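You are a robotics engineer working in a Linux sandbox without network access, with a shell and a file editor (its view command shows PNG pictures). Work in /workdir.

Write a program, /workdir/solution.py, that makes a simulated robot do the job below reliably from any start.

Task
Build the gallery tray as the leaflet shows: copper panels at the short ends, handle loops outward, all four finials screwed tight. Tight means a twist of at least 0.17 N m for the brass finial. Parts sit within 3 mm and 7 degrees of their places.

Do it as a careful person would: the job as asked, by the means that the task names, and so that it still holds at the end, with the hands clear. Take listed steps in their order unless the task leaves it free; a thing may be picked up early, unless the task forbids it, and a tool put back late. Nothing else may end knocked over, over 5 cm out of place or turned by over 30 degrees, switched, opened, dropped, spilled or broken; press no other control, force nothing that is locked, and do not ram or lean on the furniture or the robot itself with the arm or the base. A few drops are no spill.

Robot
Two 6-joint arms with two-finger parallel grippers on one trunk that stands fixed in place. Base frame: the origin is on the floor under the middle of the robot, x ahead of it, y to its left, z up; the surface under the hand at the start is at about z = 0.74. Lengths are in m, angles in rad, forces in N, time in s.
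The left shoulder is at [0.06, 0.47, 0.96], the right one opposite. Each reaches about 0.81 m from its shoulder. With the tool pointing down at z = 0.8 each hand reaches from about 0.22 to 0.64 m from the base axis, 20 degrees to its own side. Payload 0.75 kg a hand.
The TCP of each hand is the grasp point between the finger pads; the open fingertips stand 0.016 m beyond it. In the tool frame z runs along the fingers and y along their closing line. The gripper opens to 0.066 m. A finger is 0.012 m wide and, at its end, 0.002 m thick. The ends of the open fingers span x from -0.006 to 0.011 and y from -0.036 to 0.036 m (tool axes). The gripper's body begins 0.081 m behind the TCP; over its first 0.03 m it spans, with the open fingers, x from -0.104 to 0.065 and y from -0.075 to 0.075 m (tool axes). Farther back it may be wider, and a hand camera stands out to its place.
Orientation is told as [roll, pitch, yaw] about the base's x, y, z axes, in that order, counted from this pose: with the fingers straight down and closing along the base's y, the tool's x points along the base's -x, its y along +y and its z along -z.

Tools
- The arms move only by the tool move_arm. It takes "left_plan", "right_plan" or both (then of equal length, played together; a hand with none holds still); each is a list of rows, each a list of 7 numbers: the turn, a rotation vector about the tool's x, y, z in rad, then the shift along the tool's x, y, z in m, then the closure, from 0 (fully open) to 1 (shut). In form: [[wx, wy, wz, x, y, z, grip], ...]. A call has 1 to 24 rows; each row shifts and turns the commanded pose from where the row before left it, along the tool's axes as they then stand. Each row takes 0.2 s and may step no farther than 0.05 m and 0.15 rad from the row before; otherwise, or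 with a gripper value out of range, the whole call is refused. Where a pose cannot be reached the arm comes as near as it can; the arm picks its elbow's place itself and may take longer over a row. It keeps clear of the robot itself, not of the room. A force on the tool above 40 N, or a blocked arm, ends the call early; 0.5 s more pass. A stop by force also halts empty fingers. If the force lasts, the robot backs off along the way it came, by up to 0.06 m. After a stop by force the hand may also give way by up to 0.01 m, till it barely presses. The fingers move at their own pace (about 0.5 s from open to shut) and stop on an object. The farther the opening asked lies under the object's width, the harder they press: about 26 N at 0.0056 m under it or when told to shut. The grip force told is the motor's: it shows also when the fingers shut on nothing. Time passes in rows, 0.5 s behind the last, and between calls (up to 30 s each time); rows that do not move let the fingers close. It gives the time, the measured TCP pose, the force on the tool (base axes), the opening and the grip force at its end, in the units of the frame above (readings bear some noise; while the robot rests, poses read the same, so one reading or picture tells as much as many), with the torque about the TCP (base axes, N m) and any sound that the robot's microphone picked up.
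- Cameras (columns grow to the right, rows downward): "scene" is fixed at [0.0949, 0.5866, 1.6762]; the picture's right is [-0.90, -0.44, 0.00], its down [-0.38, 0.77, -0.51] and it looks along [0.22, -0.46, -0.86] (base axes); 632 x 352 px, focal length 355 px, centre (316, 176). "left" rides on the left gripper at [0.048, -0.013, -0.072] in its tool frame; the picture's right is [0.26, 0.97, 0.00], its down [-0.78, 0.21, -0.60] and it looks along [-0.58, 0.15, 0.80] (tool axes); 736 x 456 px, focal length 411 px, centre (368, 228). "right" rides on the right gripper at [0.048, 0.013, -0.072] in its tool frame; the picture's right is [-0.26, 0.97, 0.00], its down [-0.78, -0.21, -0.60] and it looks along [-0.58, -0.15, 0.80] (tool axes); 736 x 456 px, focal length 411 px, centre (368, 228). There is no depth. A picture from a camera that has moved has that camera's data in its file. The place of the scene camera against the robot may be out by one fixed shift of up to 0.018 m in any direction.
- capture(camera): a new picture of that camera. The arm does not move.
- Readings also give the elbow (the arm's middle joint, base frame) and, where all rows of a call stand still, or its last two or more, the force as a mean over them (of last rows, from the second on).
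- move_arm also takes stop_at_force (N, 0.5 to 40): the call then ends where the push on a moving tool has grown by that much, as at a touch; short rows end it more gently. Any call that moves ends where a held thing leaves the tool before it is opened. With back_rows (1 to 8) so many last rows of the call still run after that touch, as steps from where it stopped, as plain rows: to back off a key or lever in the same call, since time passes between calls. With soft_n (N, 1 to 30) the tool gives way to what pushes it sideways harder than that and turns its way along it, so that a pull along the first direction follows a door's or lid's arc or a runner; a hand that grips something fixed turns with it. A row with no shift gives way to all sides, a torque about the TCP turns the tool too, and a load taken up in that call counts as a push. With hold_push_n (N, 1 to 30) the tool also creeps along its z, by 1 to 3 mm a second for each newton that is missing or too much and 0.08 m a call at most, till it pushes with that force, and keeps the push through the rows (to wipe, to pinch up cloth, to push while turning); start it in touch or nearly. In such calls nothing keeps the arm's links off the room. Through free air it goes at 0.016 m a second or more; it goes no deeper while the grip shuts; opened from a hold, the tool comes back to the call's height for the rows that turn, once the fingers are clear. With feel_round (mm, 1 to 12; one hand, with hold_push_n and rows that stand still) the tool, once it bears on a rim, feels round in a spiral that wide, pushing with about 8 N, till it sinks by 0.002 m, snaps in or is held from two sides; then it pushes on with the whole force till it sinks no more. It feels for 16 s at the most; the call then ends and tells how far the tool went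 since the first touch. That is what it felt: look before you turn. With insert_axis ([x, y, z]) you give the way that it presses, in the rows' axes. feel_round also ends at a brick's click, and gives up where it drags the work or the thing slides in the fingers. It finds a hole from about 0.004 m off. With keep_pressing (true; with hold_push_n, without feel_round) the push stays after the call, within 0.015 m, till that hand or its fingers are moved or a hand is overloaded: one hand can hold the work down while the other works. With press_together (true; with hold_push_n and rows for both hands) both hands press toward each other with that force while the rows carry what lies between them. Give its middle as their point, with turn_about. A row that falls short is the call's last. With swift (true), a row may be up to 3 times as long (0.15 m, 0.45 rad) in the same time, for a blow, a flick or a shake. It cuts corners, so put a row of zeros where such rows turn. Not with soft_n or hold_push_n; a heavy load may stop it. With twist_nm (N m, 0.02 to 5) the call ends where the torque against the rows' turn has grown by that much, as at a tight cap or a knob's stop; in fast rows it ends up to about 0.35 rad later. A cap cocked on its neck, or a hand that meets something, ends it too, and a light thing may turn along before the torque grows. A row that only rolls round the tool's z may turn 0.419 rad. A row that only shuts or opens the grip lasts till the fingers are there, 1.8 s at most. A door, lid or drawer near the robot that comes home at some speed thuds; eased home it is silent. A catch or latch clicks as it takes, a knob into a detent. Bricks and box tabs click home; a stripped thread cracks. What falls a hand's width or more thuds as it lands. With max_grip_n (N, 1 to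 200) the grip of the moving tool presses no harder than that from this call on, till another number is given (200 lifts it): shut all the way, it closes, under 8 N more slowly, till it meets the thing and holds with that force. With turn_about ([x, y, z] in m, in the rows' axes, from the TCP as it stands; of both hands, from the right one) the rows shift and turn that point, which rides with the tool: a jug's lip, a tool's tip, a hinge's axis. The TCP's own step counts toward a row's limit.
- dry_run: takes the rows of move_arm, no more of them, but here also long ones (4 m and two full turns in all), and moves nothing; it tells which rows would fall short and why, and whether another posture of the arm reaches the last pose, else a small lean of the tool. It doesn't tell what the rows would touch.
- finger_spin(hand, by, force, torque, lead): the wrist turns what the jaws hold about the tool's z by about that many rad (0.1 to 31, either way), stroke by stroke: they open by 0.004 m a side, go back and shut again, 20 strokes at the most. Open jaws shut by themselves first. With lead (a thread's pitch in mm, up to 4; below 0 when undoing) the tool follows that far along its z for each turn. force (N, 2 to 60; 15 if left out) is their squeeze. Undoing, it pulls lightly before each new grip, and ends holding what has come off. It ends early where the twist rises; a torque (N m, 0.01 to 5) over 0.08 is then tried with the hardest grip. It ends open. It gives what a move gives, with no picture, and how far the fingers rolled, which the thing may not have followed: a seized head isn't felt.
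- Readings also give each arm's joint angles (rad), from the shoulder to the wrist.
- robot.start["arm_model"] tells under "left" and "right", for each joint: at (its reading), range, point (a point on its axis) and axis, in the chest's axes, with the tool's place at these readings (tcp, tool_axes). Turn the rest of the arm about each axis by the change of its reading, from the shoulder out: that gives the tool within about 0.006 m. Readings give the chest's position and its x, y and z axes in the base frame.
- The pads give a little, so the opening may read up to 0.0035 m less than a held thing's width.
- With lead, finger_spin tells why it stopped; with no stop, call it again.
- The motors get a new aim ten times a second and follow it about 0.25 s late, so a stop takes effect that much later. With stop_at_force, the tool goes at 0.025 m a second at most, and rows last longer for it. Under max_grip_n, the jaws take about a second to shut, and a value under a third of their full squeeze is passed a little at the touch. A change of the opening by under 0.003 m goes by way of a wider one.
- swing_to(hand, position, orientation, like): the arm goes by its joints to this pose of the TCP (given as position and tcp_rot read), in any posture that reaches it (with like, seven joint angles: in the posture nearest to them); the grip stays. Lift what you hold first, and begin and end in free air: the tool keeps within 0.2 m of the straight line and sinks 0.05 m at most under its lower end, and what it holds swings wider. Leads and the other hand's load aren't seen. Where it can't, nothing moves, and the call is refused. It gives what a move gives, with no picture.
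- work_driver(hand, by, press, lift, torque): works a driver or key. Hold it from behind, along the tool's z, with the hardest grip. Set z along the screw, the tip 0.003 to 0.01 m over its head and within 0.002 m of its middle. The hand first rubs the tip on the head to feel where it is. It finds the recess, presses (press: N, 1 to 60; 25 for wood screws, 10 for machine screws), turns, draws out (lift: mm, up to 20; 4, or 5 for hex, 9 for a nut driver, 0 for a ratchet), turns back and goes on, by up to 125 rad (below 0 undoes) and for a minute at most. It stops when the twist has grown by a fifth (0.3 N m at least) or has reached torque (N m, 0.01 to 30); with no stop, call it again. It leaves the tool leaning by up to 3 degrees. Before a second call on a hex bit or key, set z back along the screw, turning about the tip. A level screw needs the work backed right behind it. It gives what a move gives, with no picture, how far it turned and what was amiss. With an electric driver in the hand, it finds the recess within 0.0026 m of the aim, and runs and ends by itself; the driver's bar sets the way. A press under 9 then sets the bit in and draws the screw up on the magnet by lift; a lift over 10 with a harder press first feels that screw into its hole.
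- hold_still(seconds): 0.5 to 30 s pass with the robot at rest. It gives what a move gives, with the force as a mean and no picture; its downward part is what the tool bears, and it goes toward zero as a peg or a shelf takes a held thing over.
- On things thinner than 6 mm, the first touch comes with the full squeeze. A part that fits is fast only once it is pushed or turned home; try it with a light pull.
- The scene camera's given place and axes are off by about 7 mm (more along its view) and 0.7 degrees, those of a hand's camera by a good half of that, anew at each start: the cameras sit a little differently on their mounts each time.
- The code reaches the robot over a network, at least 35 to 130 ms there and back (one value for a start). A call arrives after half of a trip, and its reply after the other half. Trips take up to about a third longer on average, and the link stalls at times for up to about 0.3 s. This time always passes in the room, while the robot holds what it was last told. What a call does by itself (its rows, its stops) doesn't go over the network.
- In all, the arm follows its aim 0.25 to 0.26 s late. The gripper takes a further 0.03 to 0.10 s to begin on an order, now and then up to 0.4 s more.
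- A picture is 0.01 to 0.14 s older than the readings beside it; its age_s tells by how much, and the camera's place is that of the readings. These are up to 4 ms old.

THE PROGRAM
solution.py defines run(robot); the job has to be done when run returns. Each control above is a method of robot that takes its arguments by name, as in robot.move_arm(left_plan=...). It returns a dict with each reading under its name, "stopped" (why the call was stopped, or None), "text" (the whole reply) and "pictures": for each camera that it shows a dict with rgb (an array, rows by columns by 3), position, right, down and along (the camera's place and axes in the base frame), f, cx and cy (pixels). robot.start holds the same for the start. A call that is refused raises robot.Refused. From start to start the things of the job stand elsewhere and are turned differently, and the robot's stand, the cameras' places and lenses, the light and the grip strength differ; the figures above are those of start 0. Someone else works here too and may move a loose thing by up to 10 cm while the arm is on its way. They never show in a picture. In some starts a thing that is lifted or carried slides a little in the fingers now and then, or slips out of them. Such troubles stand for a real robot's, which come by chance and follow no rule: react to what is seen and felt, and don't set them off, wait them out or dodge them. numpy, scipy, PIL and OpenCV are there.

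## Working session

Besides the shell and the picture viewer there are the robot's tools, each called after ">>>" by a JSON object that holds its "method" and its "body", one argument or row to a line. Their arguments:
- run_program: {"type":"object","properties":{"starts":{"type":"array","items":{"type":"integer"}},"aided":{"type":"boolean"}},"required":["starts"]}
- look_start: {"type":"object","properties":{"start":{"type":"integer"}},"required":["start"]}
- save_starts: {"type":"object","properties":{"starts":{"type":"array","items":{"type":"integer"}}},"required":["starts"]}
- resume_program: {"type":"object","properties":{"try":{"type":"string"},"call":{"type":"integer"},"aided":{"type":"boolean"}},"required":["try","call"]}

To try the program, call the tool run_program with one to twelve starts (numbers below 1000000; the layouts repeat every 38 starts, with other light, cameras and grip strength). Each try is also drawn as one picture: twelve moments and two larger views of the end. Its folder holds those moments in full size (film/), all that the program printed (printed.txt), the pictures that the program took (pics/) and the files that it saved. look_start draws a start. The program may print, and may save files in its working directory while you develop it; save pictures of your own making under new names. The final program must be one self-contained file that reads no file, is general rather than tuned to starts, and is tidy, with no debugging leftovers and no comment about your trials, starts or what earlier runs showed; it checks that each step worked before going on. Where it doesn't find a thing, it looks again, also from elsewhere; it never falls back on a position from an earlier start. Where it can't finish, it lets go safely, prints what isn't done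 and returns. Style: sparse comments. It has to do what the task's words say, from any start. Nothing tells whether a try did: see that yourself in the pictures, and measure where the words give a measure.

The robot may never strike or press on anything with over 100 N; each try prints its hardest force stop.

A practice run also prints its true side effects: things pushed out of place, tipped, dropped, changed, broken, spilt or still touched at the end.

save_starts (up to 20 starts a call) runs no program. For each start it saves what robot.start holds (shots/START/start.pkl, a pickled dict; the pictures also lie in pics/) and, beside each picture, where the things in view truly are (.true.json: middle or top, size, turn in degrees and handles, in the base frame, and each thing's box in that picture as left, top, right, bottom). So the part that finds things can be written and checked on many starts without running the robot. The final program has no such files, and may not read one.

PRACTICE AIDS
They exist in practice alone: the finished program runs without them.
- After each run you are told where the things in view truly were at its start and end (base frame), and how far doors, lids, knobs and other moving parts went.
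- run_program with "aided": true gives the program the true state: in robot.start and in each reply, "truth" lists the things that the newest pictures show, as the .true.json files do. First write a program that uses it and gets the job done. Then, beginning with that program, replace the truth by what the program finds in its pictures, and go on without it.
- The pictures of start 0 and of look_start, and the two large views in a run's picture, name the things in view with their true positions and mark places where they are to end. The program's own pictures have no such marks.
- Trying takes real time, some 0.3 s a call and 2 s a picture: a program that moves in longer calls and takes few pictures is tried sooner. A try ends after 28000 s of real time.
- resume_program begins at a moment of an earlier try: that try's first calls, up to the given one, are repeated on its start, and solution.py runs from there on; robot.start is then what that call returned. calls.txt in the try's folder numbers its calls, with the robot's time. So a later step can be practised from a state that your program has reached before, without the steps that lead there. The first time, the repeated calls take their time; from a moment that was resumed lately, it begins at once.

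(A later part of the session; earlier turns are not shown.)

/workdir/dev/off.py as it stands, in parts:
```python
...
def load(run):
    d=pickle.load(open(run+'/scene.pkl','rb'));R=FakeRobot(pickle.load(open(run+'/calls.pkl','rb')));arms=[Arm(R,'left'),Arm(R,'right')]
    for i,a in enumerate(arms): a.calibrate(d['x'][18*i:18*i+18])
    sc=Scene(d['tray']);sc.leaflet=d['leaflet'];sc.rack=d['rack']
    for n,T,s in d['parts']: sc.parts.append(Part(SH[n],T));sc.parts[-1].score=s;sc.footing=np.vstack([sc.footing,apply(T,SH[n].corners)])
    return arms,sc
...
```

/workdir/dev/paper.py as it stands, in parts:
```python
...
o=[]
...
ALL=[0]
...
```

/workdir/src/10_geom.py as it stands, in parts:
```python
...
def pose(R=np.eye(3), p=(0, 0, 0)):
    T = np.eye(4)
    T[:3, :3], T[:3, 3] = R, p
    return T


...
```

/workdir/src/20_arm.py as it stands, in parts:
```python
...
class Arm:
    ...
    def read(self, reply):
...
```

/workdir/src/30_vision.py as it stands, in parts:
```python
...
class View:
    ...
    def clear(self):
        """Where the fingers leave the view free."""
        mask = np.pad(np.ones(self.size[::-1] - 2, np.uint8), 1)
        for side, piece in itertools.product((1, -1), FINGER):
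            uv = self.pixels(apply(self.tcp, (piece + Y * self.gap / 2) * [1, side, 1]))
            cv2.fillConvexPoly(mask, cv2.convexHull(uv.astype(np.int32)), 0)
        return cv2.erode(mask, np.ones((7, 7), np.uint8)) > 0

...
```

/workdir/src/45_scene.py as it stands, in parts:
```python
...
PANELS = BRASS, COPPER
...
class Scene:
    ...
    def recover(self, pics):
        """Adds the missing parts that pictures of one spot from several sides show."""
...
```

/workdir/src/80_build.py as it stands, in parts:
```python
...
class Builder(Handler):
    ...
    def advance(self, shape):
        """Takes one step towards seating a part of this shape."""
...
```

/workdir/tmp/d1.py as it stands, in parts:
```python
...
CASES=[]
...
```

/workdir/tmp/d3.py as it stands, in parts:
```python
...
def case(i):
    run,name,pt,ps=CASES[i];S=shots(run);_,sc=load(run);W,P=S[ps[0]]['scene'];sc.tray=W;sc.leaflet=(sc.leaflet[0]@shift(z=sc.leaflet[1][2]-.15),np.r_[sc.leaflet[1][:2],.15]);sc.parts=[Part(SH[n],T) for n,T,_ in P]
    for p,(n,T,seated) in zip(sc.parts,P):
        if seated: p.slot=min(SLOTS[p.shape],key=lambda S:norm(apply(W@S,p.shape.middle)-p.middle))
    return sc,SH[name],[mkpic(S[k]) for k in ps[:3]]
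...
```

```bash
cd /workdir && cat src/70_handle.py src/80_build.py
```

```text
# ---------------------------------------------------------------- handling the parts

PITCH = 0.001
TIGHT = 0.27
# Each try at a seat: how widely the load sways, and how far it is set off along its length.
TRIES = [(1, 0), (1.3, 0), (1.3, 0.0015), (1.3, -0.0015), (2, 0), (1.5, 0.003), (1.5, -0.003), (2.5, 0)]
# How high over its seat a part has to find a stud, a shoulder or a groove.
ENTRIES = {POST: [0.065, 0.038], BRASS: [0.04], COPPER: [0.04], RAIL: [0.025, 0.0075], HANDLE: [0.016, 0.009],
           FINIAL: [0.012]}


class Handler(Observer):
    def take(self, move):
        arm, part, grasp = move.arm, move.part, move.grasp
        part.pose = part.pose @ move.turn

        def at(height=0):
            T = part.pose @ grasp.pose
            up = Z - T[2, 1] * T[:3, 1]
            return shift(*height * up / up[2]) @ T

        over = part.shape.heights(part.pose)[1] + 0.022 - at()[2, 3]
        for _ in range(2):
            if part.slot is None:
                self.check_part(part, arm, at(), (part.middle + at()[:3, 3]) / 2)
            if not arm.reaches(at(), -0.003):
                raise Failed(f"the {part.shape.name} has to be taken another way")
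            self.rise(arm)
            arm.spread(max(grasp.opening, 0.036))
            with arm.attempt(at()):
                self.travel(arm, hover(at(over)))
                arm.get_in_step()
                arm.ease(at(over + 0.015), 0.02)
                arm.ease(at(over + 0.006))
            if part.slot is not None or self.see_part(arm.look(), part, 0.002):
                break
        with arm.attempt(at()):
            arm.spread(grasp.opening)
            arm.ease(at(over))
            arm.move(at(-0.003 * grasp.edgewise), 0.006)
            log('    at grasp', untwist(inv(at()) @ arm.tcp) * 1e3, arm.force)
            if (arm.tcp - at())[2, 3] > 0.002:
                arm.move(at(-min(0.004, (arm.tcp - at())[2, 3])))
            if (arm.tcp - at())[2, 3] > 0.005:
                raise Failed(f"the fingers do not get down to the {part.shape.name}")
            arm.seize(part, grasp, part.pose)
        if part.shape in PANELS and abs(part.pose[2, 2]) > 0.98:
            self.see_taken_panel(arm.look())

    def hand_over(self, giver, move):
        """Passes a panel that is held by its edges to the other hand, which pinches it."""
        taker = move.arm
        T, turn = meeting(giver, taker, move.grasp, self.scene.boxes(move.part))
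        self.rise(giver)
        self.travel(giver, T)
        giver.check_grip()
        self.see_load(giver.look())

        def at(height):
            return giver.tcp @ giver.hold @ turn @ shift(z=height) @ move.grasp.pose

        try:
            taker.spread(0.03)
            taker.follow(taker.arc(taker.tcp, at(0.1)))
            taker.get_in_step()
            for height in 0.05, 0.04, 0.03:
                taker.ease(at(height), 0.02)
            taker.look()  # DEV
            taker.move(at(0), 0.006)
            taker.seize(move.part, move.grasp, giver.tcp @ giver.hold @ turn)
        except Failed:
            self.withdraw(taker)
            self.put_back(giver)
            raise
        move.part.pose = move.place()
        self.withdraw(giver)

    def withdraw(self, arm):
        self.busy, arm.part = arm, None
        arm.fingers(0.05)
        arm.move(arm.true_pose(arm.goal) @ shift(z=-0.08), 0.01)

    def put_back(self, arm):
        self.give(arm, self.scene.anchored(arm.part.pose))

    def carry(self, arm, to, on_tray):
        """Brings the held part over the pose to, by way of a pose that shows the tray; tells whether it is there."""
        scene = self.scene
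        T = to @ inv(arm.hold)
        T = hover(T, T[2, 3] - arm.part.shape.heights(to)[0])
        self.rise(arm)
        arm.check_grip()
        boxes = scene.boxes(arm.part)

        def worth(P):
            view = View(arm, arm.motors(P))
            edges = facing(view, scene.tray, TRAY.edges[::3], boxes + arm.part.shape.solid(P @ arm.hold))
            across = 1 - edges[view.shows(apply(scene.tray, edges[:, :3])), 3:5] ** 2
            return min(across.sum(0).min(), 30) - 50 * apart(P, T)

        drawn_back = [shift(*rot_z(yaw_of(T)) @ X * d) @ T for d in (-0.04, 0.04, 0.08, 0.12, 0.16, 0.2, 0.25)]
        self.travel(arm, max([T] + [P for P in drawn_back if on_tray and free_cost(arm, P, boxes) < np.inf], key=worth))
        arm.check_grip()
        pic = arm.look()
        self.see_load(pic)
        return self.see_tray(pic, to)

    def height_over(self, arm, to):
        middle = arm.part.shape.middle
        return (apply(arm.tcp @ arm.hold, middle) - apply(to, middle))[2]

    def thread(self, arm, place, entry, sway):
        """Lowers the load past an opening while the wrist sways it round; tells whether it went in."""
        T, end = place() @ inv(arm.hold), max(entry - 0.009, -0.002)
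        poses, size = [], np.array([1 / HAND, 1 / HAND, 0.5 / max(0.02, arm.part.shape.half[0])]) * sway
        for k, height in enumerate(np.linspace(entry + 0.002, entry - 0.004, 14)):
            turn = rot(size * [np.cos(1.1 * k), np.sin(1.1 * k), np.sin(0.7 * k)])
            poses.append(shift(z=height) @ T @ shift(z=-HAND) @ pose(turn) @ shift(z=HAND))
        arm.follow(arm.line(poses[0], 0.004) + poses[1:] + arm.line(shift(z=end) @ T, 0.002, poses[-1]))
        height = self.height_over(arm, place())
        log('    thread', entry * 1e3, (height - entry) * 1e3, (arm.tcp - T)[:2, 3] * 1e3, arm.force)
        return height < entry - (0.0028 if arm.part.shape is FINIAL else 0.0045) and norm((arm.tcp - T)[:2, 3]) < 0.006

    def enter(self, arm, place, entries, sway):
        """Lines the load up with its seat and lowers it there; where it catches, it is lifted out again."""
        def goal(height):
            return shift(z=height) @ place() @ inv(arm.hold)

        def sinks():
            for entry in entries:
                if not self.thread(arm, place, entry, sway):
                    return False
            if arm.part.shape is FINIAL:
                return True
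            for height in [*np.arange(entry - 0.016, 0.004, -0.013), -0.002]:
                arm.move(goal(height), 0.004)
                log('    sink', height * 1e3, self.height_over(arm, place()) * 1e3, (arm.tcp - goal(0))[:2, 3] * 1e3, arm.force)
                if self.height_over(arm, place()) > height + (0.007 if height > 0 else 0.0055):
                    return False
            return True

        arm.ease(goal(entries[0] + 0.018))
        arm.ease(goal(entries[0] + 0.012))
        arm.check_grip()
        pic = arm.look()
        self.see_load(pic)
        if self.see_tray(pic, goal(0)) is False and self.scene.over_tray(place()[:3, 3]):
            self.line_up(arm, place)
            return False
        if self.height_over(arm, place()) < entries[0] + 0.008:
            arm.move(goal(entries[0] + 0.018))
        arm.ease(goal(entries[0] + 0.006))
        if sinks():
            return True
        arm.move(goal(entries[0] + 0.028), 0.008)
        return False

    def line_up(self, arm, place):
        on_tray = self.scene.over_tray(place()[:3, 3])
        if not self.carry(arm, place(), on_tray) and on_tray:
            self.find_tray(arm)
        T = place() @ inv(arm.hold)
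        T = hover(T, T[2, 3] - arm.part.shape.heights(place())[0])
        if apart(T, arm.tcp) > 0.01:
            self.travel(arm, T)

    def give(self, arm, place, slot=None):
        part, shape, target = arm.part, arm.part.shape, place()
        with arm.attempt(target @ arm.grasp.pose):
            self.line_up(arm, place)
            if slot is not None or shape in PANELS and abs(target[2, 2]) > 0.98 and shape.heights(target)[0] > TABLE + 0.005:
                entries = [0.0475, 0.038] if shape is POST and not slot[0, 3] else ENTRIES[shape]
                self.insert(arm, place, entries if self.scene.over_tray(target[:3, 3]) else [0.01])
            else:
                arm.move(shift(z=-0.001) @ place() @ inv(arm.hold), 0.006)
        log('    seated', self.height_over(arm, place()) * 1e3, (arm.tcp @ arm.hold - place())[:2, 3] * 1e3, arm.force)
        arm.check_grip()
        if shape is FINIAL and slot is not None:
            part.tight = self.screw(arm, slot, 0.0068)
        part.pose, part.slot = place(), None
        arm.release()
        if slot is not None:
            self.check_seat(part, arm, slot)

    def insert(self, arm, place, entries):
        shape = arm.part.shape
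        for sway, aside in TRIES:
            if self.enter(arm, lambda: place() @ shift(aside), entries, sway * (0.0013 if shape in (POST, RAIL) else 0.001)):
                return
            if aside < 0:
                self.line_up(arm, place)
        raise Failed(f"the {shape.name} does not go in")

    def check_seat(self, part, arm, slot):
        scene, part.slot = self.scene, None
        self.check_part(part, arm, arm.tcp, 0.8 * part.middle + 0.2 * scene.tray[:3, 3], 0.23, 0.002)
        if norm(part.middle - apply(scene.tray @ slot, part.shape.middle)) > 0.004:
            scene.lose(part)
            raise Failed(f"the {part.shape.name} does not sit in its place")
        part.pose, part.slot = scene.tray @ slot, slot

    def pull_tray(self, step):
        """Slides the tray by a part that sits on its middle line; tells whether there was one to hold."""
        scene, options = self.scene, [(np.inf, None)]
        for part in scene.riders():
            lever = (part.middle - scene.tray[:3, 3]) * [1, 1, 0]
            if part.slot is not None and norm(np.cross(lever, step)) < 0.01 * norm(step):
                planner = Planner(scene, self.arms, part.shape)
                move = planner.move(part, planner.source(part), [planner.place(shift(*step) @ part.pose, [])])
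                options.append((move.cost + DETOUR * (lever @ step < 0), move))
        _, move = min(options, key=first)
        if not move:
            return False
        arm = move.arm
        log('PULL', step * 1e3, move.part.shape.name, move.cost, arm.name)
        self.find_tray(arm)
        self.take(move)
        before = arm.tcp
        try:
            arm.drag(step)
        finally:
            scene.move_tray(flat(*arm.tcp[:2, 3], 0, yaw_of(arm.tcp @ inv(before))) @ shift(*-before[:2, 3]) @ scene.tray)
            arm.release()
        log('    pulled', (arm.tcp - before)[:3, 3] * 1e3, yaw_of(arm.tcp @ inv(before)) * 1e3)
        self.find_tray(arm)
        return True

    def slide(self, move):
        """Slides a part with the tips of the shut fingers."""
        _, part, arm, touch, step = move

        def at(height=0):
            return shift(z=height) @ part.pose @ touch

        self.check_part(part, arm, at(), part.middle, 0.2 + 0.7 * part.shape.half[0])
        arm.spread(0)
        with arm.attempt(at()):
            self.travel(arm, hover(at(0.02)))
            arm.get_in_step()
            for height in 0.032, 0.023, 0.015:
                arm.ease(at(height), 0.02)
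            arm.move(at(), 0.003)
            before = arm.tcp
            log('    pressed', (arm.tcp - at())[:3, 3] * 1e3, arm.force)
            arm.move(shift(*step) @ at(), 0.005)
        log('    slid', (arm.tcp - at())[:3, 3] * 1e3, arm.force)
        part.pose = shift(*(arm.tcp - before)[:2, 3]) @ part.pose
        arm.move(shift(z=0.008) @ arm.tcp, 0.002)
        if part.shape is RAIL:
            self.check_part(part, arm, arm.tcp, part.middle, 0.3, 0.012)
        else:
            self.scene.lose(part)

    def regrip(self, arm, slot, height, start):
        """Lets go of a finial, winds the wrist back to start and lines up anew; tells how high the finial stands."""
        arm.fingers(0.036)
        arm.move(shift(z=0.012) @ arm.true_pose(arm.goal))
        if not arm.in_step:
            arm.get_in_step()
        arm.roll(start - arm.goal[5])
        pic = arm.look()
        self.see_tray(pic, self.scene.tray @ slot)
        T = shift(z=height) @ self.scene.tray @ slot
        fit = refit(pic, T, facing(pic, T, FINIAL.edges, FINIAL.solid(T)), T, np.array([3, 3, 0.01, 0.7, 0.7, 3]) * MM)
        log('    finial', fit.match, fit.x[3:] * 1e3, (height + fit.x[5]) * 1e3)
        if fit.match > 0.3:
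            height, T = np.clip(height + fit.x[5] / 2, 0, 0.008), fit.pose
        T = tool([*T[:2, 3], TABLE + FLOOR + slot[2, 3] + height + 0.021], yaw_of(arm.true_pose(arm.goal)) + PI)
        arm.ease(shift(z=0.005) @ T)
        for _ in range(3):
            arm.ease(T)
            if apart(arm.tcp, T) < 0.002:
                break
        arm.spread(0)
        return height

    def tighten(self, arm):
        """Turns on in small steps with the full grip; tells whether the twist came up."""
        twists = [0]
        while arm.goal[5] < 1.5:
            stopped = arm.roll(0.08 if twists[-1] > 0.13 else 0.15, max_grip_n=200)
            twists.append(arm.twist)
            log('    tighten', arm.q[5], (arm.goal - arm.q)[5] * 1e3, arm.twist, arm.force, arm.gap * 1e3)
            if stopped or not arm.holds():
                break
            if np.mean(twists[-2:]) > TIGHT:
                return True
        return False

    def screw(self, arm, slot, height):
        """Runs the held finial down its thread in light strokes, then tightens it; tells whether it is tight."""
        down = tight = False
        for stroke in range(18):
            try:
                if stroke:
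                    height = self.regrip(arm, slot, height, -1 if down else -2.85)
                start = arm.q[5]
                if down:
                    tight, stopped = self.tighten(arm), False
                else:
                    stopped = arm.roll(2.85 - arm.goal[5], twist_nm=0.08, max_grip_n=9)
                    log('    stroke', arm.q[5], arm.twist, arm.force, arm.gap * 1e3, (arm.tcp - self.scene.tray @ slot)[:3, 3] * 1e3)
            except Failed as trouble:
                log('    SCREW TROUBLE', trouble)
                continue
            if tight or arm.gap < 0.012:
                break
            height = max(0, height - PITCH * (arm.q[5] - start) / 2 / PI)
            down = not down and height < (0.0025 if stopped else 0.0001)
        arm.spread(0.036)
        arm.roll(0, max_grip_n=200)
        return tight

    def fasten(self, part):
        """Screws down a finial that stands on its stud."""
        planner = Planner(self.scene, self.arms, FINIAL)
        seat = planner.place(part.pose, self.scene.boxes(part), part.slot)
        move = planner.move(part, seat, [seat])
        log_move(self, move)
        self.find_tray(move.arm)
        self.take(move)
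        part.tight = self.screw(move.arm, part.slot, 0.003)
        move.arm.release()
        self.check_seat(part, move.arm, part.slot)


# ---------------------------------------------------------------- the job

PATIENCE = 24


class Builder(Handler):
    under_way = None, None

    def shift_tray(self, least_x=0.0):
        """Slides the tray, as little as will do, to where the hands reach its corners upright; tells whether it did."""
        scene = self.scene
        boxes = scene.boxes(TRAY, *scene.riders()) + PLATFORM
        outline = apply(scene.tray, slab(147, 84.5, -9, 0, 5)[:, :3])

        def strain(step):
            corners = [tool((scene.tray @ S)[:3, 3] + step + 0.04 * Z) for S in SLOTS[FINIAL]]
            stretch = max(min(arm.stretch(T) for arm in self.arms) for T in corners)
            return max(0, stretch - 0.565) + max(0, least_x - scene.tray[0, 3] - step[0]) + 0.1 * norm(step)

        def free(a, b):
            return all(scene.on_table(apply(shift(*s) @ scene.tray, TRAY.corners[:8] * 0.8))
                       and clearance(outline + s, 0, boxes) > 0.012 for s in (a / 2, a, a + b / 2, a + b) if s.any())

        ways = [(scene.tray[:3, 1] * y, scene.tray[:3, 0] * x) for x, y, _ in grid(*[range(-120, 121, 15)] * 2, [0])]
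        ways.sort(key=lambda way: strain(sum(way)) + 0.008 * sum(step.any() for step in way))
        way = next(way for way in ways if free(*way))
        return strain(np.zeros(3)) > 0.015 and any([step.any() and self.pull_tray(step) for step in way])

    def holder(self):
        """The arm that holds a loose part, if any. A hand that has lost its part opens."""
        for arm in self.arms:
            part = arm.part
            if part and part.slot is None:
                if arm.holds():
                    return arm
                part.pose = arm.tcp @ arm.hold
                self.scene.lose(part)
            if part:
                arm.release()
        return None

    def plan(self, shape, holder):
        if shape is FINIAL and not holder:
            self.shift_tray()
        scene, (part, slot) = self.scene, self.under_way
        parts, slots = scene.loose(shape), scene.open_slots(shape)
        if part in parts:
            parts, slots = [part], [S for S in slots if S is slot] or slots
        parts = [part for part in parts if scene.over_tray(apply(part.pose, shape.corners)).any()] or parts
        usual, rare = (Planner(scene, self.arms, shape, rare) for rare in (bool(holder), True))
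        move, slot = usual.next_move(parts, slots)
        if not holder and move.cost > 3 * DETOUR and self.shift_tray(0.395 * (shape is RAIL)):
            move, slot = usual.next_move(parts, slots)
        if not holder and move.cost == np.inf:
            move, slot = rare.next_move(parts, slots)
        if not holder and move.cost == np.inf:
            move = min(map(rare.best_push, parts), key=first)
        self.under_way = move.part, slot
        return move

    def advance(self, shape):
        """Takes one step towards seating a part of this shape."""
        scene, holder = self.scene, self.holder()
        if scene.last_seen is not None or scene.missing(shape) and not scene.loose(shape):
            self.seek()
        elif shape is FINIAL and not holder and scene.slack_finials():
            self.fasten(scene.slack_finials()[0])
        else:
            self.perform(self.plan(shape, holder), holder)

    def perform(self, move, holder):
        log_move(self, move)
        if move.cost == np.inf:
            if holder:
                self.put_back(holder)
            self.scene.lose(move.part)
            raise Failed(f"a {move.part.shape.name} or its place is out of reach")
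        if isinstance(move, Slide):
            self.slide(move)
            return
        if not holder:
            self.take(move)
        elif holder is not move.arm:
            self.hand_over(holder, move)
        if not move.grasp.edgewise:
            self.give(move.arm, move.place, move.slot)

    def build(self, shape):
        scene, patience, reason = self.scene, PATIENCE, f"a {shape.name} was not found"
        while left := scene.work_left(shape):
            if patience <= 0:
                raise Failed(reason)
            patience -= 1 if scene.loose(shape) else 4
            try:
                save_state(self)
                self.advance(shape)
            except Failed as trouble:
                log('TROUBLE', trouble)
                reason = str(trouble)
            if scene.work_left(shape) < left:
                patience = PATIENCE

    def prepare(self):
        for tries_left in 2, 1, 0:
            try:
                self.survey()
                if any(map(self.scene.missing, SLOTS)):
                    self.seek()
                return
            except Failed:
                log('TROUBLE in the survey')
                if not tries_left:
                    raise

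    def clear_hands(self):
        for arm in sorted(self.arms, key=lambda arm: arm is not self.busy):
            with suppress(Failed):
                if arm.part and arm.part.slot is None:
                    self.put_back(arm)
            with suppress(Failed):
                if arm.part:
                    arm.release()
                self.travel(arm, parked(arm))


def run(robot):
    builder = Builder(robot)
    try:
        builder.prepare()
        for shape in SLOTS:
            builder.build(shape)
    except Failed as trouble:
        left = {shape: builder.scene.work_left(shape) if builder.scene else len(SLOTS[shape]) for shape in SLOTS}
        print(f"Stopped: {trouble}. Not done:", ", ".join(f"{n} x {shape.name}" for shape, n in left.items() if n))
    finally:
        builder.clear_hands()
```

```bash
cd /workdir && cat dev/hooks.py dev/e15.py dev/mock.py dev/paper.py dev/off.py dev/sim.py; cat tmp/d3.py tmp/p2.py tmp/lg.sh tmp/st.py
```

```text
# ---- dev hooks
import pickle, os, time, sys, re
np.set_printoptions(precision=1, suppress=True, linewidth=200)
_LOGF = open('log.txt', 'a', buffering=1)
CALLS = []; NOW = [0, 0]
def log(*a): print('[%d %ds p%d]' % (len(CALLS), NOW[0], NOW[1] - 1), *[('%.3g' % v if isinstance(v, (float, np.floating)) else v) for v in a], file=_LOGF)
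class Rec:
    def __init__(s, robot):
        s._r = robot; s.start = robot.start; s.Refused = robot.Refused; s.f = open('calls.pkl', 'wb'); s.n = 0
        pickle.dump(robot.start, s.f)
    def __getattr__(s, k):
        def f(**kw):
            try: r = getattr(s._r, k)(**kw)
            except s.Refused as e:
                pickle.dump((k, kw, str(e)), s.f); s.f.flush(); log('REFUSED', k, e); raise
            c = dict(r); c['pictures'] = {n: {a: b for a, b in p.items() if a != 'rgb'} for n, p in r['pictures'].items()}
            CALLS.append(k); pickle.dump((k, kw, c), s.f); s.f.flush(); NOW[0] = r.get('time') or NOW[0]
            if r.get('truth'): s.truth = r['truth']
            ex = {a: b for a, b in c.items() if not a.startswith(('left_', 'right_', 'chest', 'left joints', 'right joints')) and a not in ('pictures', 'truth', 'text', 'time', 'taken', 'stops so far') and b}
            if ex: log('  reply', k, ex)
            return r
        return f
_SHOTF = open('shots.pkl', 'wb'); _look = Arm.look
def _shot(arm):
    p = _look(arm); NOW[1] += 1
    pickle.dump(dict(tag=sys._getframe(1).f_code.co_name, h=arm.name, call=len(CALLS), camera=p.camera, tcp=p.tcp, gap=p.gap, q=p.q, hold=arm.hold, held=arm.part and arm.part.shape.name, truth=arm.robot.__dict__.get('truth'),
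                     scene=JOB and JOB[0].scene and (JOB[0].scene.tray, [(q.shape.name, q.pose, q.slot is not None) for q in JOB[0].scene.parts if q is not arm.part])), _SHOTF); _SHOTF.flush(); return p
Arm.look = _shot
JOB = []; _init = Workplace.__init__
def _init2(self, robot): JOB.append(self); _init(self, Rec(robot))
Workplace.__init__ = _init2
def save_state(b):
    sc=b.scene
    pickle.dump(dict(tray=sc.tray,leaflet=sc.leaflet,rack=sc.rack,rack_slots=sc.rack_slots,last=sc.last_seen,held=[a.part is not None for a in b.arms],footing=sc.footing,x=b.calx,mounts=[a.mount for a in b.arms],busy=b.arms.index(b.busy),
        parts=[(p.shape.name,p.pose,None if p.slot is None else [S is p.slot for S in SLOTS[p.shape]].index(True)) for p in sc.parts]),open('state_%d.pkl'%len(CALLS),'wb'))
def load_state(b,f):
    d=pickle.load(open(f,'rb'));sc=b.scene=Scene(d['tray']);sc.leaflet,sc.rack,sc.footing,b.calx=d['leaflet'],d['rack'],d['footing'],d['x'];SH={s.name:s for s in SLOTS}
    for i,a in enumerate(b.arms): a.mount=d['mounts'][i];a.calibrate(d['x'][18*i:18*i+18]);a.get_in_step()
    b.busy=b.arms[d['busy']];sc.rack_slots=d.get('rack_slots',[]);sc.last_seen=d.get('last')
    for n,T,k in d['parts']: sc.parts.append(Part(SH[n],T));sc.parts[-1].slot=None if k is None else SLOTS[SH[n]][k]
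def log_move(b,m):
    if m.cost==np.inf: log('NOMOVE',m.part.shape.name,m.part.middle*1e3)
    elif isinstance(m,Slide): log('MOVE',m.part.shape.name,m.cost,m.arm.name,m.part.middle*1e3,'SLIDE',(m.part.pose@m.touch)[:3,2]*10,m.touch[:3,3]*1e3,m.step*1e3)
    else: g=m.grasp;log('MOVE',m.part.shape.name,m.cost,m.arm.name,m.part.middle*1e3,m.place()[:3,3]*1e3,'t%d x%d w%d/%d'%(g.tilt,g.x,g.width*1e3,g.opening*1e3),'EDGE' if g.edgewise else 'RELAY'*(m.slot is None))
START=int(os.getcwd().split('start')[-1].split('_')[0]) if 'start' in os.getcwd() else 0
def resume(robot, run, call):
    first = pickle.load(open('/workdir/runs/%s/calls.pkl' % run, 'rb'))
    robot.start = {**first, **robot.start, 'pictures': first['pictures'], 'arm_model': first['arm_model']}
    b = Builder(robot); load_state(b, '/workdir/runs/%s/state_%d.pkl' % (run, call)); return b

DROP = [None]; _send = Arm.send
def _send2(arm, aims):
    if DROP[0] is None or not arm.part: return _send(arm, aims)
    P = np.array([arm.aim[:3, 3]] + [T[:3, 3] for T in aims]); s = np.cumsum(norm(np.diff(P, axis=0), axis=1))
    if s[-1] < DROP[0]: DROP[0] -= s[-1]; return _send(arm, aims)
    k = int((s >= DROP[0]).argmax()); DROP[0] = None; rows = []
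    for i, T in enumerate(aims[:k + 2]):
        rows.append([*untwist(inv(arm.aim) @ T).tolist(), 1.0 if i < k else float(1 - (arm.gap + 0.005) / OPEN)]); arm.aim = T
    arm.robot.move_arm(**{arm.name + '_plan': rows[:24]}); arm.read(arm.robot.move_arm(**{arm.name + '_plan': [[0] * 6 + [1]]}))
    log('DEVDROP', arm.part.shape.name, arm.tcp[:3, 3] * 1e3)
    arm.lose_step(); arm.trim = np.zeros(6); raise Failed('dev drop')
Arm.send = _send2
def mem():
    import resource; return int(resource.getrusage(resource.RUSAGE_SELF).ru_maxrss / 1024), int(time.process_time())

def drops(b):
    rng = np.random.default_rng(START); sc = b.scene; b.build([POST]); _take = b.take
    def take(m):
        _take(m)
        if rng.random() < (0.6 if m.part.shape in PANELS else 0.85): DROP[0] = 0.08 if rng.random() < 0.6 else rng.uniform(0.1, 0.3)
    b.take = take; b.seek = lambda *a: None; b.shift_tray = lambda *a: False
    for shape in list(SLOTS)[1:]:
        for k in range(len(SLOTS[shape])):
            if not sc.loose(shape): break
            try: DROP[0] = None; b.advance(shape)
            except Failed as e:
                log('TROUBLE', e); DROP[0] = None; n = len(sc.parts)
                try:
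                    b.free_hands()
                    if len(sc.parts) < n:
                        for turn in (0, 70, -70, 140):
                            if b.look_at(np.r_[sc.last_seen[:2], 0.76], distance=0.26, turns=(turn, turn * 0.7, -turn)): log('DROPPIC', shape.name, sc.last_seen * 1e3)
                except Failed as e: log('TROUBLE2', e); b.busy.part = None
def run(robot):
    import traceback
    b = Builder(robot)
    try:
        b.survey()
        if START >= 1000: drops(b)
        else: b.build()
        b.travel(b.busy, parked(b.busy))
    except Exception:
        log('CRASH', traceback.format_exc())
    log('END', {s.name: len(b.scene.open_slots(s)) for s in SLOTS if b.scene.open_slots(s)}, sum(p.tight for p in b.scene.parts), mem())
exec(open('dev/sim.py').read())
IMG=cv2.imread(shots('runs/018_start6')[94]['file'])[:,:,::-1].copy()
class Mock:
    class Refused(Exception): pass
    def __init__(s,b): s.b=b;s.T={a.name:a.reading for a in b.arms};s.g={'left':0,'right':0};s.n=0;s.rows=0;s.pics=0;s.tw=0;s.w=0.02
    def reply(s):
        r={'stopped':None,'text':''}
        for h,T in s.T.items():
            r.update({h+'_position':T[:3,3],h+'_tcp_rot':Rotation.from_matrix(T[:3,:3]@DOWN).as_euler('xyz'),h+'_finger_gap':max((1-s.g[h])*OPEN,s.w[h] if isinstance(s.w,dict) else s.w),h+'_ft_force':[0,0,0],h+'_torque':-T[:3,2]*.3,h+'_joint angles':[0]*7})
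        return r
    def move_arm(s,**k):
        s.n+=1
        for h in s.T:
            for row in k.get(h+'_plan',[]):
                assert norm(row[3:6])<=.05 and (norm(row[:3])<=.15 or norm(row[:2])==0 and abs(row[2])<.419) and len(k[h+'_plan'])<=24,row
                s.T[h]=s.T[h]@twist(np.array(row[:6],float));s.g[h]=row[6];s.rows+=1
        return s.reply()
    def swing_to(s,hand,position,orientation,like): s.n+=1;s.T[hand]=pose(Rotation.from_euler('xyz',orientation).as_matrix()@DOWN,position);return s.reply()
    def capture(s,camera):
        s.pics+=1;a=s.b.arms[camera=='right'];C=shift(*a.camera_bias)@s.T[camera]@a.mount
        return {'pictures':{camera:dict(rgb=IMG,position=C[:3,3],right=C[:3,0],down=C[:3,1],along=C[:3,2])}}
SAG=SAG*0;FRICTION=FRICTION*0;time.sleep=lambda t:None
def save_state(b): pass
def mock(n):
    b=synth(n);R=b.robot=Mock(b);b.busy=b.arms[0];R.w={'left':0,'right':0}
    for a in b.arms: a.robot=R;a.get_in_step(parked(a))
    b.see_tray=lambda *a:True;b.see_part=lambda *a:True;b.see_load=lambda p:True;b.see_taken_panel=lambda p:None
    return b
_seize=Arm.seize
def seize(a,p,g,T): a.robot.w[a.name]=g.width;_seize(a,p,g,T)
Arm.seize=seize
if __name__=='__main__':
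    def log(*a):
        if a[0] in('TROUBLE','PULL'): print(*a)
    def log_move(b,m): print(brief(m),end='; ')
    for n in map(int,sys.argv[1:]):
        b=mock(n);[b.build(s) for s in SLOTS];b.clear_hands();print('\ncalls',b.robot.n,'rows',b.robot.rows,'pics',b.robot.pics,[p.tight for p in b.scene.parts if p.shape is FINIAL])
exec(open('dev/sim.py').read())
o=[]
def log(*a): pass
def save_state(b): pass
ALL=[0]
def log_move(b,m):
    if m.cost>5 or ALL[0]: o.append(brief(m))
def take(b,m): m.arm.part,m.arm.grasp=m.part,m.grasp;m.arm.hold=inv(m.grasp.pose)
def give(b,arm,place,slot=None): arm.part.pose,arm.part.slot,arm.part.tight=place(),slot,True;arm.part=None
def slide(b,m): m.part.pose=shift(*m.step*(1 if m.part.shape is RAIL else .8))@m.part.pose
def hand_over(b,g,m): meeting(g,m.arm,m.grasp,b.scene.boxes(m.part));g.part=None;take(b,m)
_pull=Handler.pull_tray
class Ok(Exception): pass
def pull(b,step):
    def t(m): raise Ok
    b.take=t
    try: _pull(b,step);o.append('NOPULL');return False
    except Ok: b.scene.move_tray(shift(*step)@b.scene.tray);o.append('pull %s'%(step[:2]*1e3).astype(int));return True
    finally: del b.take
Builder.take,Builder.give,Builder.slide,Builder.pull_tray,Builder.hand_over=take,give,slide,pull,hand_over
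Builder.find_tray=lambda *a:None;Arm.holds=lambda a:True
def finish(b,sh,n=14):
    sc=b.scene
    try:
        for k in range(n):
            if not sc.loose(sh): return True
            b.advance(sh)
        raise Failed('loop')
    except Failed as e:
        o.append('FAIL %s'%e);sc.last_seen=None
        for a in b.arms: a.part=None
        while sc.missing(sh): sc.parts.append(Part(sh,shift()))
        for p,S in zip(sc.loose(sh),sc.open_slots(sh)): p.pose,p.slot,p.tight=sc.tray@S,S,True
import pickle,sys,glob,os
exec(''.join(open(f).read() for f in sorted(glob.glob('/workdir/src/*.py'))))
np.set_printoptions(precision=2, suppress=True, linewidth=200)
class FakeArm:
    def __init__(s,name): s.name=name; s.side=1 if name=='left' else -1
    def true_pose(s,q): return s.tcp
    lens=410.9,np.array([367.5,227.5]),np.array([736,456])
def mkpic(s):
    a=FakeArm(s['h']);a.q=s['q'];a.gap=s['gap'];a.tcp=s['tcp'];a.eye=inv(s['tcp'])@s['camera'];a.cast=s.get('cast',np.zeros(2))
    p=Picture(dict(rgb=cv2.imdecode(s['png'],1) if 'png' in s else cv2.imread(s['file'])[:,:,::-1].copy(),f=410.9,cx=368,cy=228),a);p.tag=s['tag'];p.truth=s.get('truth');return p
def rect(p,F,half,cell,step=0.005):
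    im=np.ascontiguousarray(p.from_above(p.rgb,F,half,cell)[:,:,::-1]); o=im.copy()
    for ax in (0,1):
        n=int(half[ax]/step)
        for k in range(-n,n+1):
            c=int(round((k*step+half[ax])/cell))
            if ax==0: cv2.line(o,(c,0),(c,9999),(0,0,255),1); cv2.putText(im,'%g'%round(k*step*1e3,1),(c+1,10),0,.35,(255,255,0),1);cv2.putText(o,'%g'%round(k*step*1e3,1),(c+1,10),0,.35,(255,255,0),1)
            else: cv2.line(o,(0,c),(9999,c),(0,0,255),1); cv2.putText(im,'%g'%round(k*step*1e3,1),(0,c-1),0,.35,(255,255,0),1);cv2.putText(o,'%g'%round(k*step*1e3,1),(0,c-1),0,.35,(255,255,0),1)
    return cv2.addWeighted(im,.7,o,.3,0)
def hs(ims):
    H=max(i.shape[0] for i in ims); return np.hstack([np.pad(i,((0,H-i.shape[0]),(0,2),(0,0))) for i in ims])
def vs(ims):
    H=max(i.shape[1] for i in ims); return np.vstack([np.pad(i,((0,2),(0,H-i.shape[1]),(0,0))) for i in ims])
def ray(p,uv): d=p.camera[:3,:3]@np.r_[(np.array(uv)-p.centre)/p.f,1]; return p.camera[:3,3],d/norm(d)
def tri(obs):
    A=np.zeros((3,3));b=np.zeros(3)
    for p,uv in obs:
        o,d=ray(p,uv);M=np.eye(3)-np.outer(d,d);A+=M;b+=M@o
    X=np.linalg.solve(A,b);return X,[norm(np.cross(X-ray(p,uv)[0],ray(p,uv)[1]))*1e3 for p,uv in obs]
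def onz(p,uv,z): o,d=ray(p,uv); return o+d*(z-o[2])/d[2]
def calls(run):
    f=open(run+'/calls.pkl','rb');o=[]
    while 1:
        try:o.append(pickle.load(f))
        except Exception:return o
class FakeRobot:
    def __init__(s,start): s.start=start
def draw(p,T,edges,im=None,col=(0,0,255),sc=1):
    if im is None: im=cv2.resize(np.ascontiguousarray(p.rgb[:,:,::-1]),None,fx=sc,fy=sc,interpolation=cv2.INTER_CUBIC)
    for u in p.project(apply(inv(p.camera)@T,edges[:,:3])):
        if abs(u).max()<3000: cv2.circle(im,tuple(np.round(((u+.5)*sc-.5)*16).astype(int)),14,col,-1,cv2.LINE_AA,4)
    return im
SH={s.name:s for s in SLOTS}
def shots(run):
    f=open(run+'/shots.pkl','rb');o=[]
    while 1:
        try:o.append(pickle.load(f))
        except Exception:break
    F=sorted([g for g in glob.glob(run+'/pics/*.png') if 'scene' not in g and int(os.path.basename(g).split('_')[0])],key=lambda g:int(os.path.basename(g).split('_')[0]))
    for s,g in zip(o,F[-len(o):] if len(F)>len(o)+1 or os.path.exists(run+'/film.png') else F): s['file']=g
    return o
def log(*a): print(*a)
def load(run):
    d=pickle.load(open(run+'/scene.pkl','rb'));R=FakeRobot(pickle.load(open(run+'/calls.pkl','rb')));arms=[Arm(R,'left'),Arm(R,'right')]
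    for i,a in enumerate(arms): a.calibrate(d['x'][18*i:18*i+18])
    sc=Scene(d['tray']);sc.leaflet=d['leaflet'];sc.rack=d['rack']
    for n,T,s in d['parts']: sc.parts.append(Part(SH[n],T));sc.parts[-1].score=s;sc.footing=np.vstack([sc.footing,apply(T,SH[n].corners)])
    return arms,sc
def top(sc,truth=(),k=400):
    im=np.full((int(.7*k),int(1.4*k),3),255,np.uint8);px=lambda P:np.c_[(.7-P[:,1])*k,(.82-P[:,0])*k].astype(np.int32);C=grid(*[(-1000,1000)]*3)
    def bx(b,col): cv2.polylines(im,[cv2.convexHull(px(apply(b[0],C*b[1])))],True,col,1)
    for b in PLATFORM+sc.rack+TRAY.solid(sc.tray): bx(b,(90,90,90))
    T,h=sc.leaflet;cv2.polylines(im,[px(apply(T,[(-.1,h[1],-.1),(-.1,-h[1],-.1),(-.1,-h[1],.2),(-.1,h[1],.2)]))],True,(200,0,200),1)
    for p in sc.parts:
        for b in p.shape.solid(p.pose): bx(b,{'steel':(255,0,0),'brass':(0,160,200),'copper':(0,0,255),'wood':(0,60,100)}[p.shape.colour])
        cv2.putText(im,'%.1f'%getattr(p,'score',0),tuple(px(p.middle[None])[0]+[5,-3]),0,.3,(0,0,0),1)
    for t in truth: cv2.circle(im,tuple(px(np.array([t['centre']]))[0]),2,(0,200,0),-1)
    return im
def state(run,call=None):
    run='runs/'+run;R=FakeRobot(pickle.load(open(run+'/calls.pkl','rb')));b=Builder(R)
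    call=call or max(int(g.split('_')[-1][:-4]) for g in glob.glob(run+'/state_*'))
    d=pickle.load(open('%s/state_%d.pkl'%(run,call),'rb'));sc=b.scene=Scene(d['tray']);sc.leaflet,sc.rack,sc.footing=d['leaflet'],d['rack'],d['footing']
    for i,a in enumerate(b.arms): a.calibrate(d['x'][18*i:18*i+18])
    sc.rack_slots=d.get('rack_slots',[])
    for n,T,k in d['parts']: sc.parts.append(Part(SH[n],T));sc.parts[-1].slot=None if k is None else SLOTS[SH[n]][k]
    return b
exec(open('dev/off.py').read());exec(open('dev/lay.py').read())
START=pickle.load(open('runs/015_start0/calls.pkl','rb'))
NM={'grooved post':POST,'brass panel':BRASS,'copper panel':COPPER,'wooden rail':RAIL,'loop handle':HANDLE,'brass finial':FINIAL}
def synth(n,seed=0):
    rng=np.random.default_rng(n+100*seed);R=FakeRobot(START);arms=[Arm(R,'left'),Arm(R,'right')]
    for a in arms: a.calibrate(np.r_[rng.normal(size=6)*[.01,.004,.006,.04,.03,.035],np.zeros(12)])
    T=things(n);t=T[[t['name'] for t in T].index('oblong tray')];sc=Scene(flat(*t['centre'][:2],.75,wrap(t['yaw']*DEG-PI/2,PI)+PI/2))
    for t in T:
        sh=NM.get(t['name'])
        if sh: P=flat(*t['centre'][:2],.752 if sh in PANELS else .74,(t['yaw']-90*(sh is HANDLE))*DEG)@shift(*-sh.middle[:2]);sc.parts.append(Part(sh,P))
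    sc.find_rack();far=max(apply(p.pose,p.shape.corners)[:,0].max() for p in sc.parts if p.shape is RAIL)
    sc.leaflet=leaflet_box(flat(max(far+.03,.66),sc.tray[1,3]-.08*(n in(8,36)),TABLE,0))
    for sh in SLOTS:
        while sc.missing(sh):
            s=1 if sh is POST else -1;P=flat(rng.uniform(.28,.66),sc.tray[1,3]+s*rng.uniform(.19,.5),.74,rng.uniform(0,6.3))@shift(*-sh.middle[:2])
            if clearance(apply(P,sh.edges[:,:3]),0,sc.boxes())>.015: sc.parts.append(Part(sh,P))
    sc.footing=np.vstack([sc.footing]+[apply(p.pose,p.shape.corners) for p in sc.parts])
    b=Builder.__new__(Builder);b.arms,b.scene=arms,sc;return b
def brief(m):
    at=' @%d,%d'%tuple(m.part.middle[:2]*1e3)
    if m.cost==np.inf: return 'NONE '+m.part.shape.name+at
    if isinstance(m,Slide): return '%s %.1f slide %s %s'%(m.part.shape.name[:4],m.cost,m.arm.name[0],(m.step[:2]*1e3).astype(int))+at
    g=m.grasp
    return '%s%s %.1f %s t%d%s'%(m.part.shape.name[:4],'>'*(m.slot is None),m.cost,m.arm.name[0],g.tilt,'' if g in GRASPS[m.part.shape] else ' x%d w%d/%d'%(g.x,g.width*1e3,g.opening*1e3))+at*bool(m.cost>9)
__name__='x';exec(open('tmp/d1.py').read())
for r,n,ps in [('018_start1','brass panel',[101,102]),('018_start13','copper panel',[117,169]),('018_start15','finial',[192,193]),('018_start20','copper panel',[138,139]),('020_start20','post',[44,45]),('020_start20','post',[108,109]),('020_start20','post',[124,125]),('020_start107','post',[47,54]),('020_start81','post',[55,56]),('020_start98','post',[75,76]),('020_start98','post',[94,95]),('020_start1003','post',[44,46]),('018_start1','post',[56,57]),('018_start13','post',[55,56]),('018_start15','post',[44,46]),('018_start13','handle',[221,222])]:
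    CASES.append(['runs/'+r,n,None,ps])
def case(i):
    run,name,pt,ps=CASES[i];S=shots(run);_,sc=load(run);W,P=S[ps[0]]['scene'];sc.tray=W;sc.leaflet=(sc.leaflet[0]@shift(z=sc.leaflet[1][2]-.15),np.r_[sc.leaflet[1][:2],.15]);sc.parts=[Part(SH[n],T) for n,T,_ in P]
    for p,(n,T,seated) in zip(sc.parts,P):
        if seated: p.slot=min(SLOTS[p.shape],key=lambda S:norm(apply(W@S,p.shape.middle)-p.middle))
    return sc,SH[name],[mkpic(S[k]) for k in ps[:3]]
if 'd3' in sys.argv[0]:
  ims=[]
  for i in eval(sys.argv[1]):
    sc,sh,pics=case(i);t=time.time()
    H={p:sc.hint(p,sh) for p in pics}
    for k in range(int(os.environ.get('R',1))):
      if k and fits:
        for p in pics: H[p]=H[p]*~p.covered(sh.solid(fits[0].pose))
      fits=sorted(filter(None,[find_tumbled(sh,r,l,H,sc.boxes()) for r in sc.rests(sh) for l in (0,1)]),key=lambda f:-f.worth)
    if not fits: print(i,'none');continue
    f=fits[0];m=apply(f.pose,sh.middle)
    print(i,sh.name,'%.2f %.2f %d'%(f.match,f.seen,f.worth),m*1e3,np.abs(f.pose[2,:3]),'low %.1f'%(sh.heights(f.pose)[0]*1e3),[int(g.worth) for g in fits[1:]],'%.1fs'%(time.time()-t))
    for p in pics[:2]:
        e=facing(p,f.pose,sh.edges,sh.solid(f.pose));c=p.pixels(m);r=int(max(40,sh.half.max()*1.3/.26*411));im=cv2.getRectSubPix(draw(p,f.pose,e[::2]),(2*r,2*r),tuple(c.tolist()));im=cv2.resize(im,(185,185),interpolation=cv2.INTER_AREA);cv2.putText(im,str(i),(3,15),0,.5,(0,255,255),1);ims.append(im)
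  cv2.imwrite('tmp/a.png',vs([hs(ims[i:i+8]) for i in range(0,len(ims),8)]))
exec(open('dev/paper.py').read())
for n in map(int,sys.argv[1:]):
    b=synth(n,int(os.environ.get('SEED',0)));sc=b.scene;o.clear();t=time.time();t0=(sc.tray[:2,3]*1e3).astype(int)
    for sh in SLOTS: finish(b,sh)
    print(n,t0,'; '.join(o),round(time.time()-t),flush=True)
#!/bin/bash
# lg.sh RUN from to
awk -v a=$2 -v b=$3 '{n=substr($1,2)+0; if ($1 ~ /^\[/ && n>=a && n<=b) print}' /workdir/runs/$1/log.txt | grep -v -E "${4:-ease}" | sed -E 's/ +/ /g; s/\[ /[/g; s/ \]/]/g; s/([0-9])\.([] ])/\1\2/g' | cut -c1-${W:-200}
import sys,glob,re
for run in sorted(glob.glob('runs/%s*'%sys.argv[1])):
    o=[];ent=None
    for l in open(run+'/log.txt'):
        w=l.split()
        if len(w)<4: continue
        if w[3]=='MOVE': o.append([w[4][0]+("'" if 'RELAY' in l else '>' if 'SLIDE' in l else ''),0]);ent=None
        if w[3]=='thread' and o:
            ent=ent or w[4]
            o[-1][1]+=w[4]==ent
        if w[3]=='TROUBLE' and o: o[-1][0]='!'+o[-1][0]
    print(run.split('start')[1].rjust(4),' '.join(a+(str(n) if n>1 else '') for a,n in o),w[1])
```

```bash
cd /workdir && export OMP_NUM_THREADS=1 && (time python3 dev/mock.py 3 6 > tmp/m1.txt 2>&1 &  time python3 dev/mock.py 1 22 > tmp/m2.txt 2>&1; wait); cat tmp/m1.txt tmp/m2.txt; cat tmp/d1.py
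```

```text
post 0.4 l t0; post 0.4 l t0; post 0.5 l t-10; post 0.6 l t10; post 0.9 l t20; post> 3.6 l t0; post 0.4 r t0; bras 1.1 l t-30; bras 0.1 l t0; bras 0.1 l t0; bras 0.1 l t0; copp> 3.7 l t0; copp 0.5 r t-10; copp 0.1 l t0; rail 0.7 r t15; PULL [44.75 -4.7  -0.  ] rail 1.0701397248073532 left
rail 4.4 slide r [ 60 -40] @207,53; rail 0.4 r t0; hand 0.2 r t-10; hand> 3.7 r t-10; hand 0.2 l t-10; fini 0.5 r t0; fini 1.1 r t0; fini> 4.5 r t15; fini 0.5 l t0; fini> 3.9 r t15; fini 0.6 l t0; 
calls 726 rows 3603 pics 159 [True, True, True, True]
post 0.4 l t0; post 0.4 l t0; post 0.5 l t-10; post 1.1 l t-20; post 1.9 l t20; post> 3.5 l t0; post 0.4 r t0; bras 1.5 l t-30; bras 0.3 l t10; bras 0.1 l t0; bras 0.1 l t0; copp> 3.6 l t0; copp 0.3 r t10; copp 0.2 l t0; rail 1.4 l t30; rail 5.4 slide r [ 45 -40] @210,80; rail 1.6 r t0; hand 0.4 r t0; hand> 10.3 r t0 x-25 w24/30 @594,-430; hand 3.4 l t0 x0 w24/30; fini 0.5 r t0; fini 0.6 r t0; fini> 4.0 r t0; fini 0.7 l t0; fini> 3.9 r t0; fini 0.7 l t0; 
calls 698 rows 3564 pics 157 [True, True, True, True]
post 0.5 l t0; post 1.0 r t20; post 2.5 l t-30; post 2.8 l t-30; post> 3.8 l t10; post 0.6 r t10; post> 4.9 l t30; post 0.4 r t0; bras> 3.7 l t20; bras 0.1 r t0; bras> 4.7 l t20; bras 1.2 r t20; bras> 3.7 l t20; bras 0.1 r t0; bras 0.6 l t20; copp> 5.7 l t20; copp 2.1 r t20; copp 0.6 l t20; rail 0.4 r t0; rail 6.8 slide r [ -15 -120] @605,-65; rail 1.7 r t15; hand 0.7 r t-10; hand 1.5 r t-30; PULL [-59.99   1.05   0.  ] rail 0.388241158354358 right
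PULL [ 1.05 59.99  0.  ] handle 0.24087487416541817 left
fini 0.5 r t0; fini 0.6 r t0; fini> 5.1 r t15; fini 1.1 l t0; fini> 5.2 r t0; fini 1.2 l t0; 
calls 832 rows 4104 pics 176 [True, True, True, True]
post 0.4 l t0; post 0.4 l t0; post 0.4 l t0; post 0.6 l t-10; post 0.6 l t0; post 1.2 l t-20; bras 0.3 l t0; bras 0.2 l t-10; bras 0.2 l t0; bras 0.2 l t0; copp 0.4 l t-10; copp 0.2 l t-10; rail 1.5 l t-30; PULL [30.   -0.52 -0.  ] post 0.3527454386777029 left
PULL [ -0.52 -30.    -0.  ] copper panel 0.223873262676276 right
rail 5.0 slide l [45  0] @220,200; rail 0.5 l t0; hand 0.4 r t0; hand> 3.6 r t-10; hand 0.2 l t-10; PULL [ -0.52 -30.    -0.  ] handle 0.09281179971748507 right
fini 0.5 r t0; fini 0.6 r t0; fini> 3.7 r t0; fini 0.5 l t0; fini> 3.7 r t0; fini 0.6 l t0; 
calls 731 rows 3549 pics 156 [True, True, True, True]
exec(open('dev/off.py').read())
import re
CASES=[]
for n in (1001,1003,1007,1009):
    run='runs/020_start%d'%n;cur=None
    for l in open(run+'/log.txt'):
        w=l.split()
        if len(w)>3 and w[3]=='TROUBLE': cur=None
        if len(w)>3 and w[3]=='DROPPIC':
            name=' '.join(w[4:6]) if w[5]=='panel' else w[4]
            if cur is None: cur=[run,name,np.array(list(map(float,l[l.rindex('[')+1:l.rindex(']')].split())))*1e-3,[]];CASES.append(cur)
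            cur[3].append(int(w[2][1:-1]))
if __name__=='__main__':
    for i,c in enumerate(CASES):
        S=shots(c[0]);t=S[c[3][0]]['truth'];key=c[1].split()[0] if 'panel' not in c[1] else c[1]
        t=sorted([x for x in t if key in x['name']],key=lambda x:norm(np.array(x['centre'][:2])-c[2][:2]))[:1]
        print(i,c[0][-4:],c[1],c[2]*1e3,c[3],[{k:v for k,v in x.items() if k in('centre','yaw','size')} for x in t])
real	1m3.844s
user	1m3.001s
sys	0m0.094s

real	1m9.782s
user	1m9.159s
sys	0m0.083s
```

```bash
cd /workdir && export OMP_NUM_THREADS=1 && cat > tmp/d4.py <<'E'
import sys
A=sys.argv[1];sys.argv=['x']
exec(open('tmp/d3.py').read());_C=CASES;_case=case
exec(open('dev/paper.py').read())
ALL[0]=1
for i in eval(A):
    sc,sh,pics=case(i);arms,sc0=load(CASES[i][0]);sc.rack_slots=[p.pose for p in sc0.parts if p.shape in PANELS];t=time.time()
    b=Builder.__new__(Builder);b.arms,b.scene=arms,sc;n=len(sc.parts)
    _m=sc.missing;sc.missing=lambda s:(s is sh and len(sc.parts)==n)
    sc.recover(pics);del sc.missing;o.clear()
    if len(sc.parts)==n: print(i,sh.name,'NOT FOUND',flush=True);continue
    p=sc.parts[-1];d='%s up%s %s'%((p.middle*1e3).astype(int),np.abs(p.pose[2,:3]).round(1),'SEATED'*(p.slot is not None))
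    b.under_way=p,None
    try:
        for k in range(8):
            if p.slot is not None: break
            b.advance(sh)
        else: o.append('LOOP')
    except Failed as e: o.append('FAIL %s'%e)
    print(i,sh.name,d,'; '.join(o),round(time.time()-t),flush=True)
E
(python3 tmp/d4.py "range(0,57,2)" > tmp/m1.txt 2>&1 &  python3 tmp/d4.py "range(1,57,2)" > tmp/m2.txt 2>&1; wait); cat tmp/m1.txt tmp/m2.txt | sort -n | cut -c1-260
```

```text
    b.advance(sh)
    b.advance(sh)
    ~~~~~~~~~^^^^
    ~~~~~~~~~^^^^
  File "/workdir/tmp/d4.py", line 17, in <module>
  File "/workdir/tmp/d4.py", line 17, in <module>
  File "<string>", line 2066, in screw
  File "<string>", line 2066, in screw
  File "<string>", line 2087, in fasten
  File "<string>", line 2087, in fasten
  File "<string>", line 2158, in advance
  File "<string>", line 2158, in advance
  File "<string>", line 344, in roll
  File "<string>", line 344, in roll
0 brass panel [355  61 769] up[0. 0. 1.] SEATED  3
AttributeError: 'FakeRobot' object has no attribute 'move_arm'
AttributeError: 'FakeRobot' object has no attribute 'move_arm'
Traceback (most recent call last):
Traceback (most recent call last):
1 brass panel [488 364 771] up[0. 0. 1.]  bras 0.1 l t0 3
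2 copper panel [491 383 767] up[0.  1.  0.3]  copp 11.1 slide l [39 -5] @491,383; copp> 4.0 l t-15 x35 w39/49; copp 3.1 r t0 6
3 copper panel [479 292 771] up[0. 0. 1.]  copp 0.1 l t0 3
4 rail [585  98 743] up[0. 0. 1.]  rail 3.0 l t30 4
5 handle [ 364 -262  751] up[0. 0. 1.]  hand 0.2 r t0 2
6 handle [ 334 -454  750] up[0. 0. 1.]  hand 0.2 r t-10 2
7 finial [ 480 -305  752] up[0. 0. 1.]  fini 0.2 r t0 3
```

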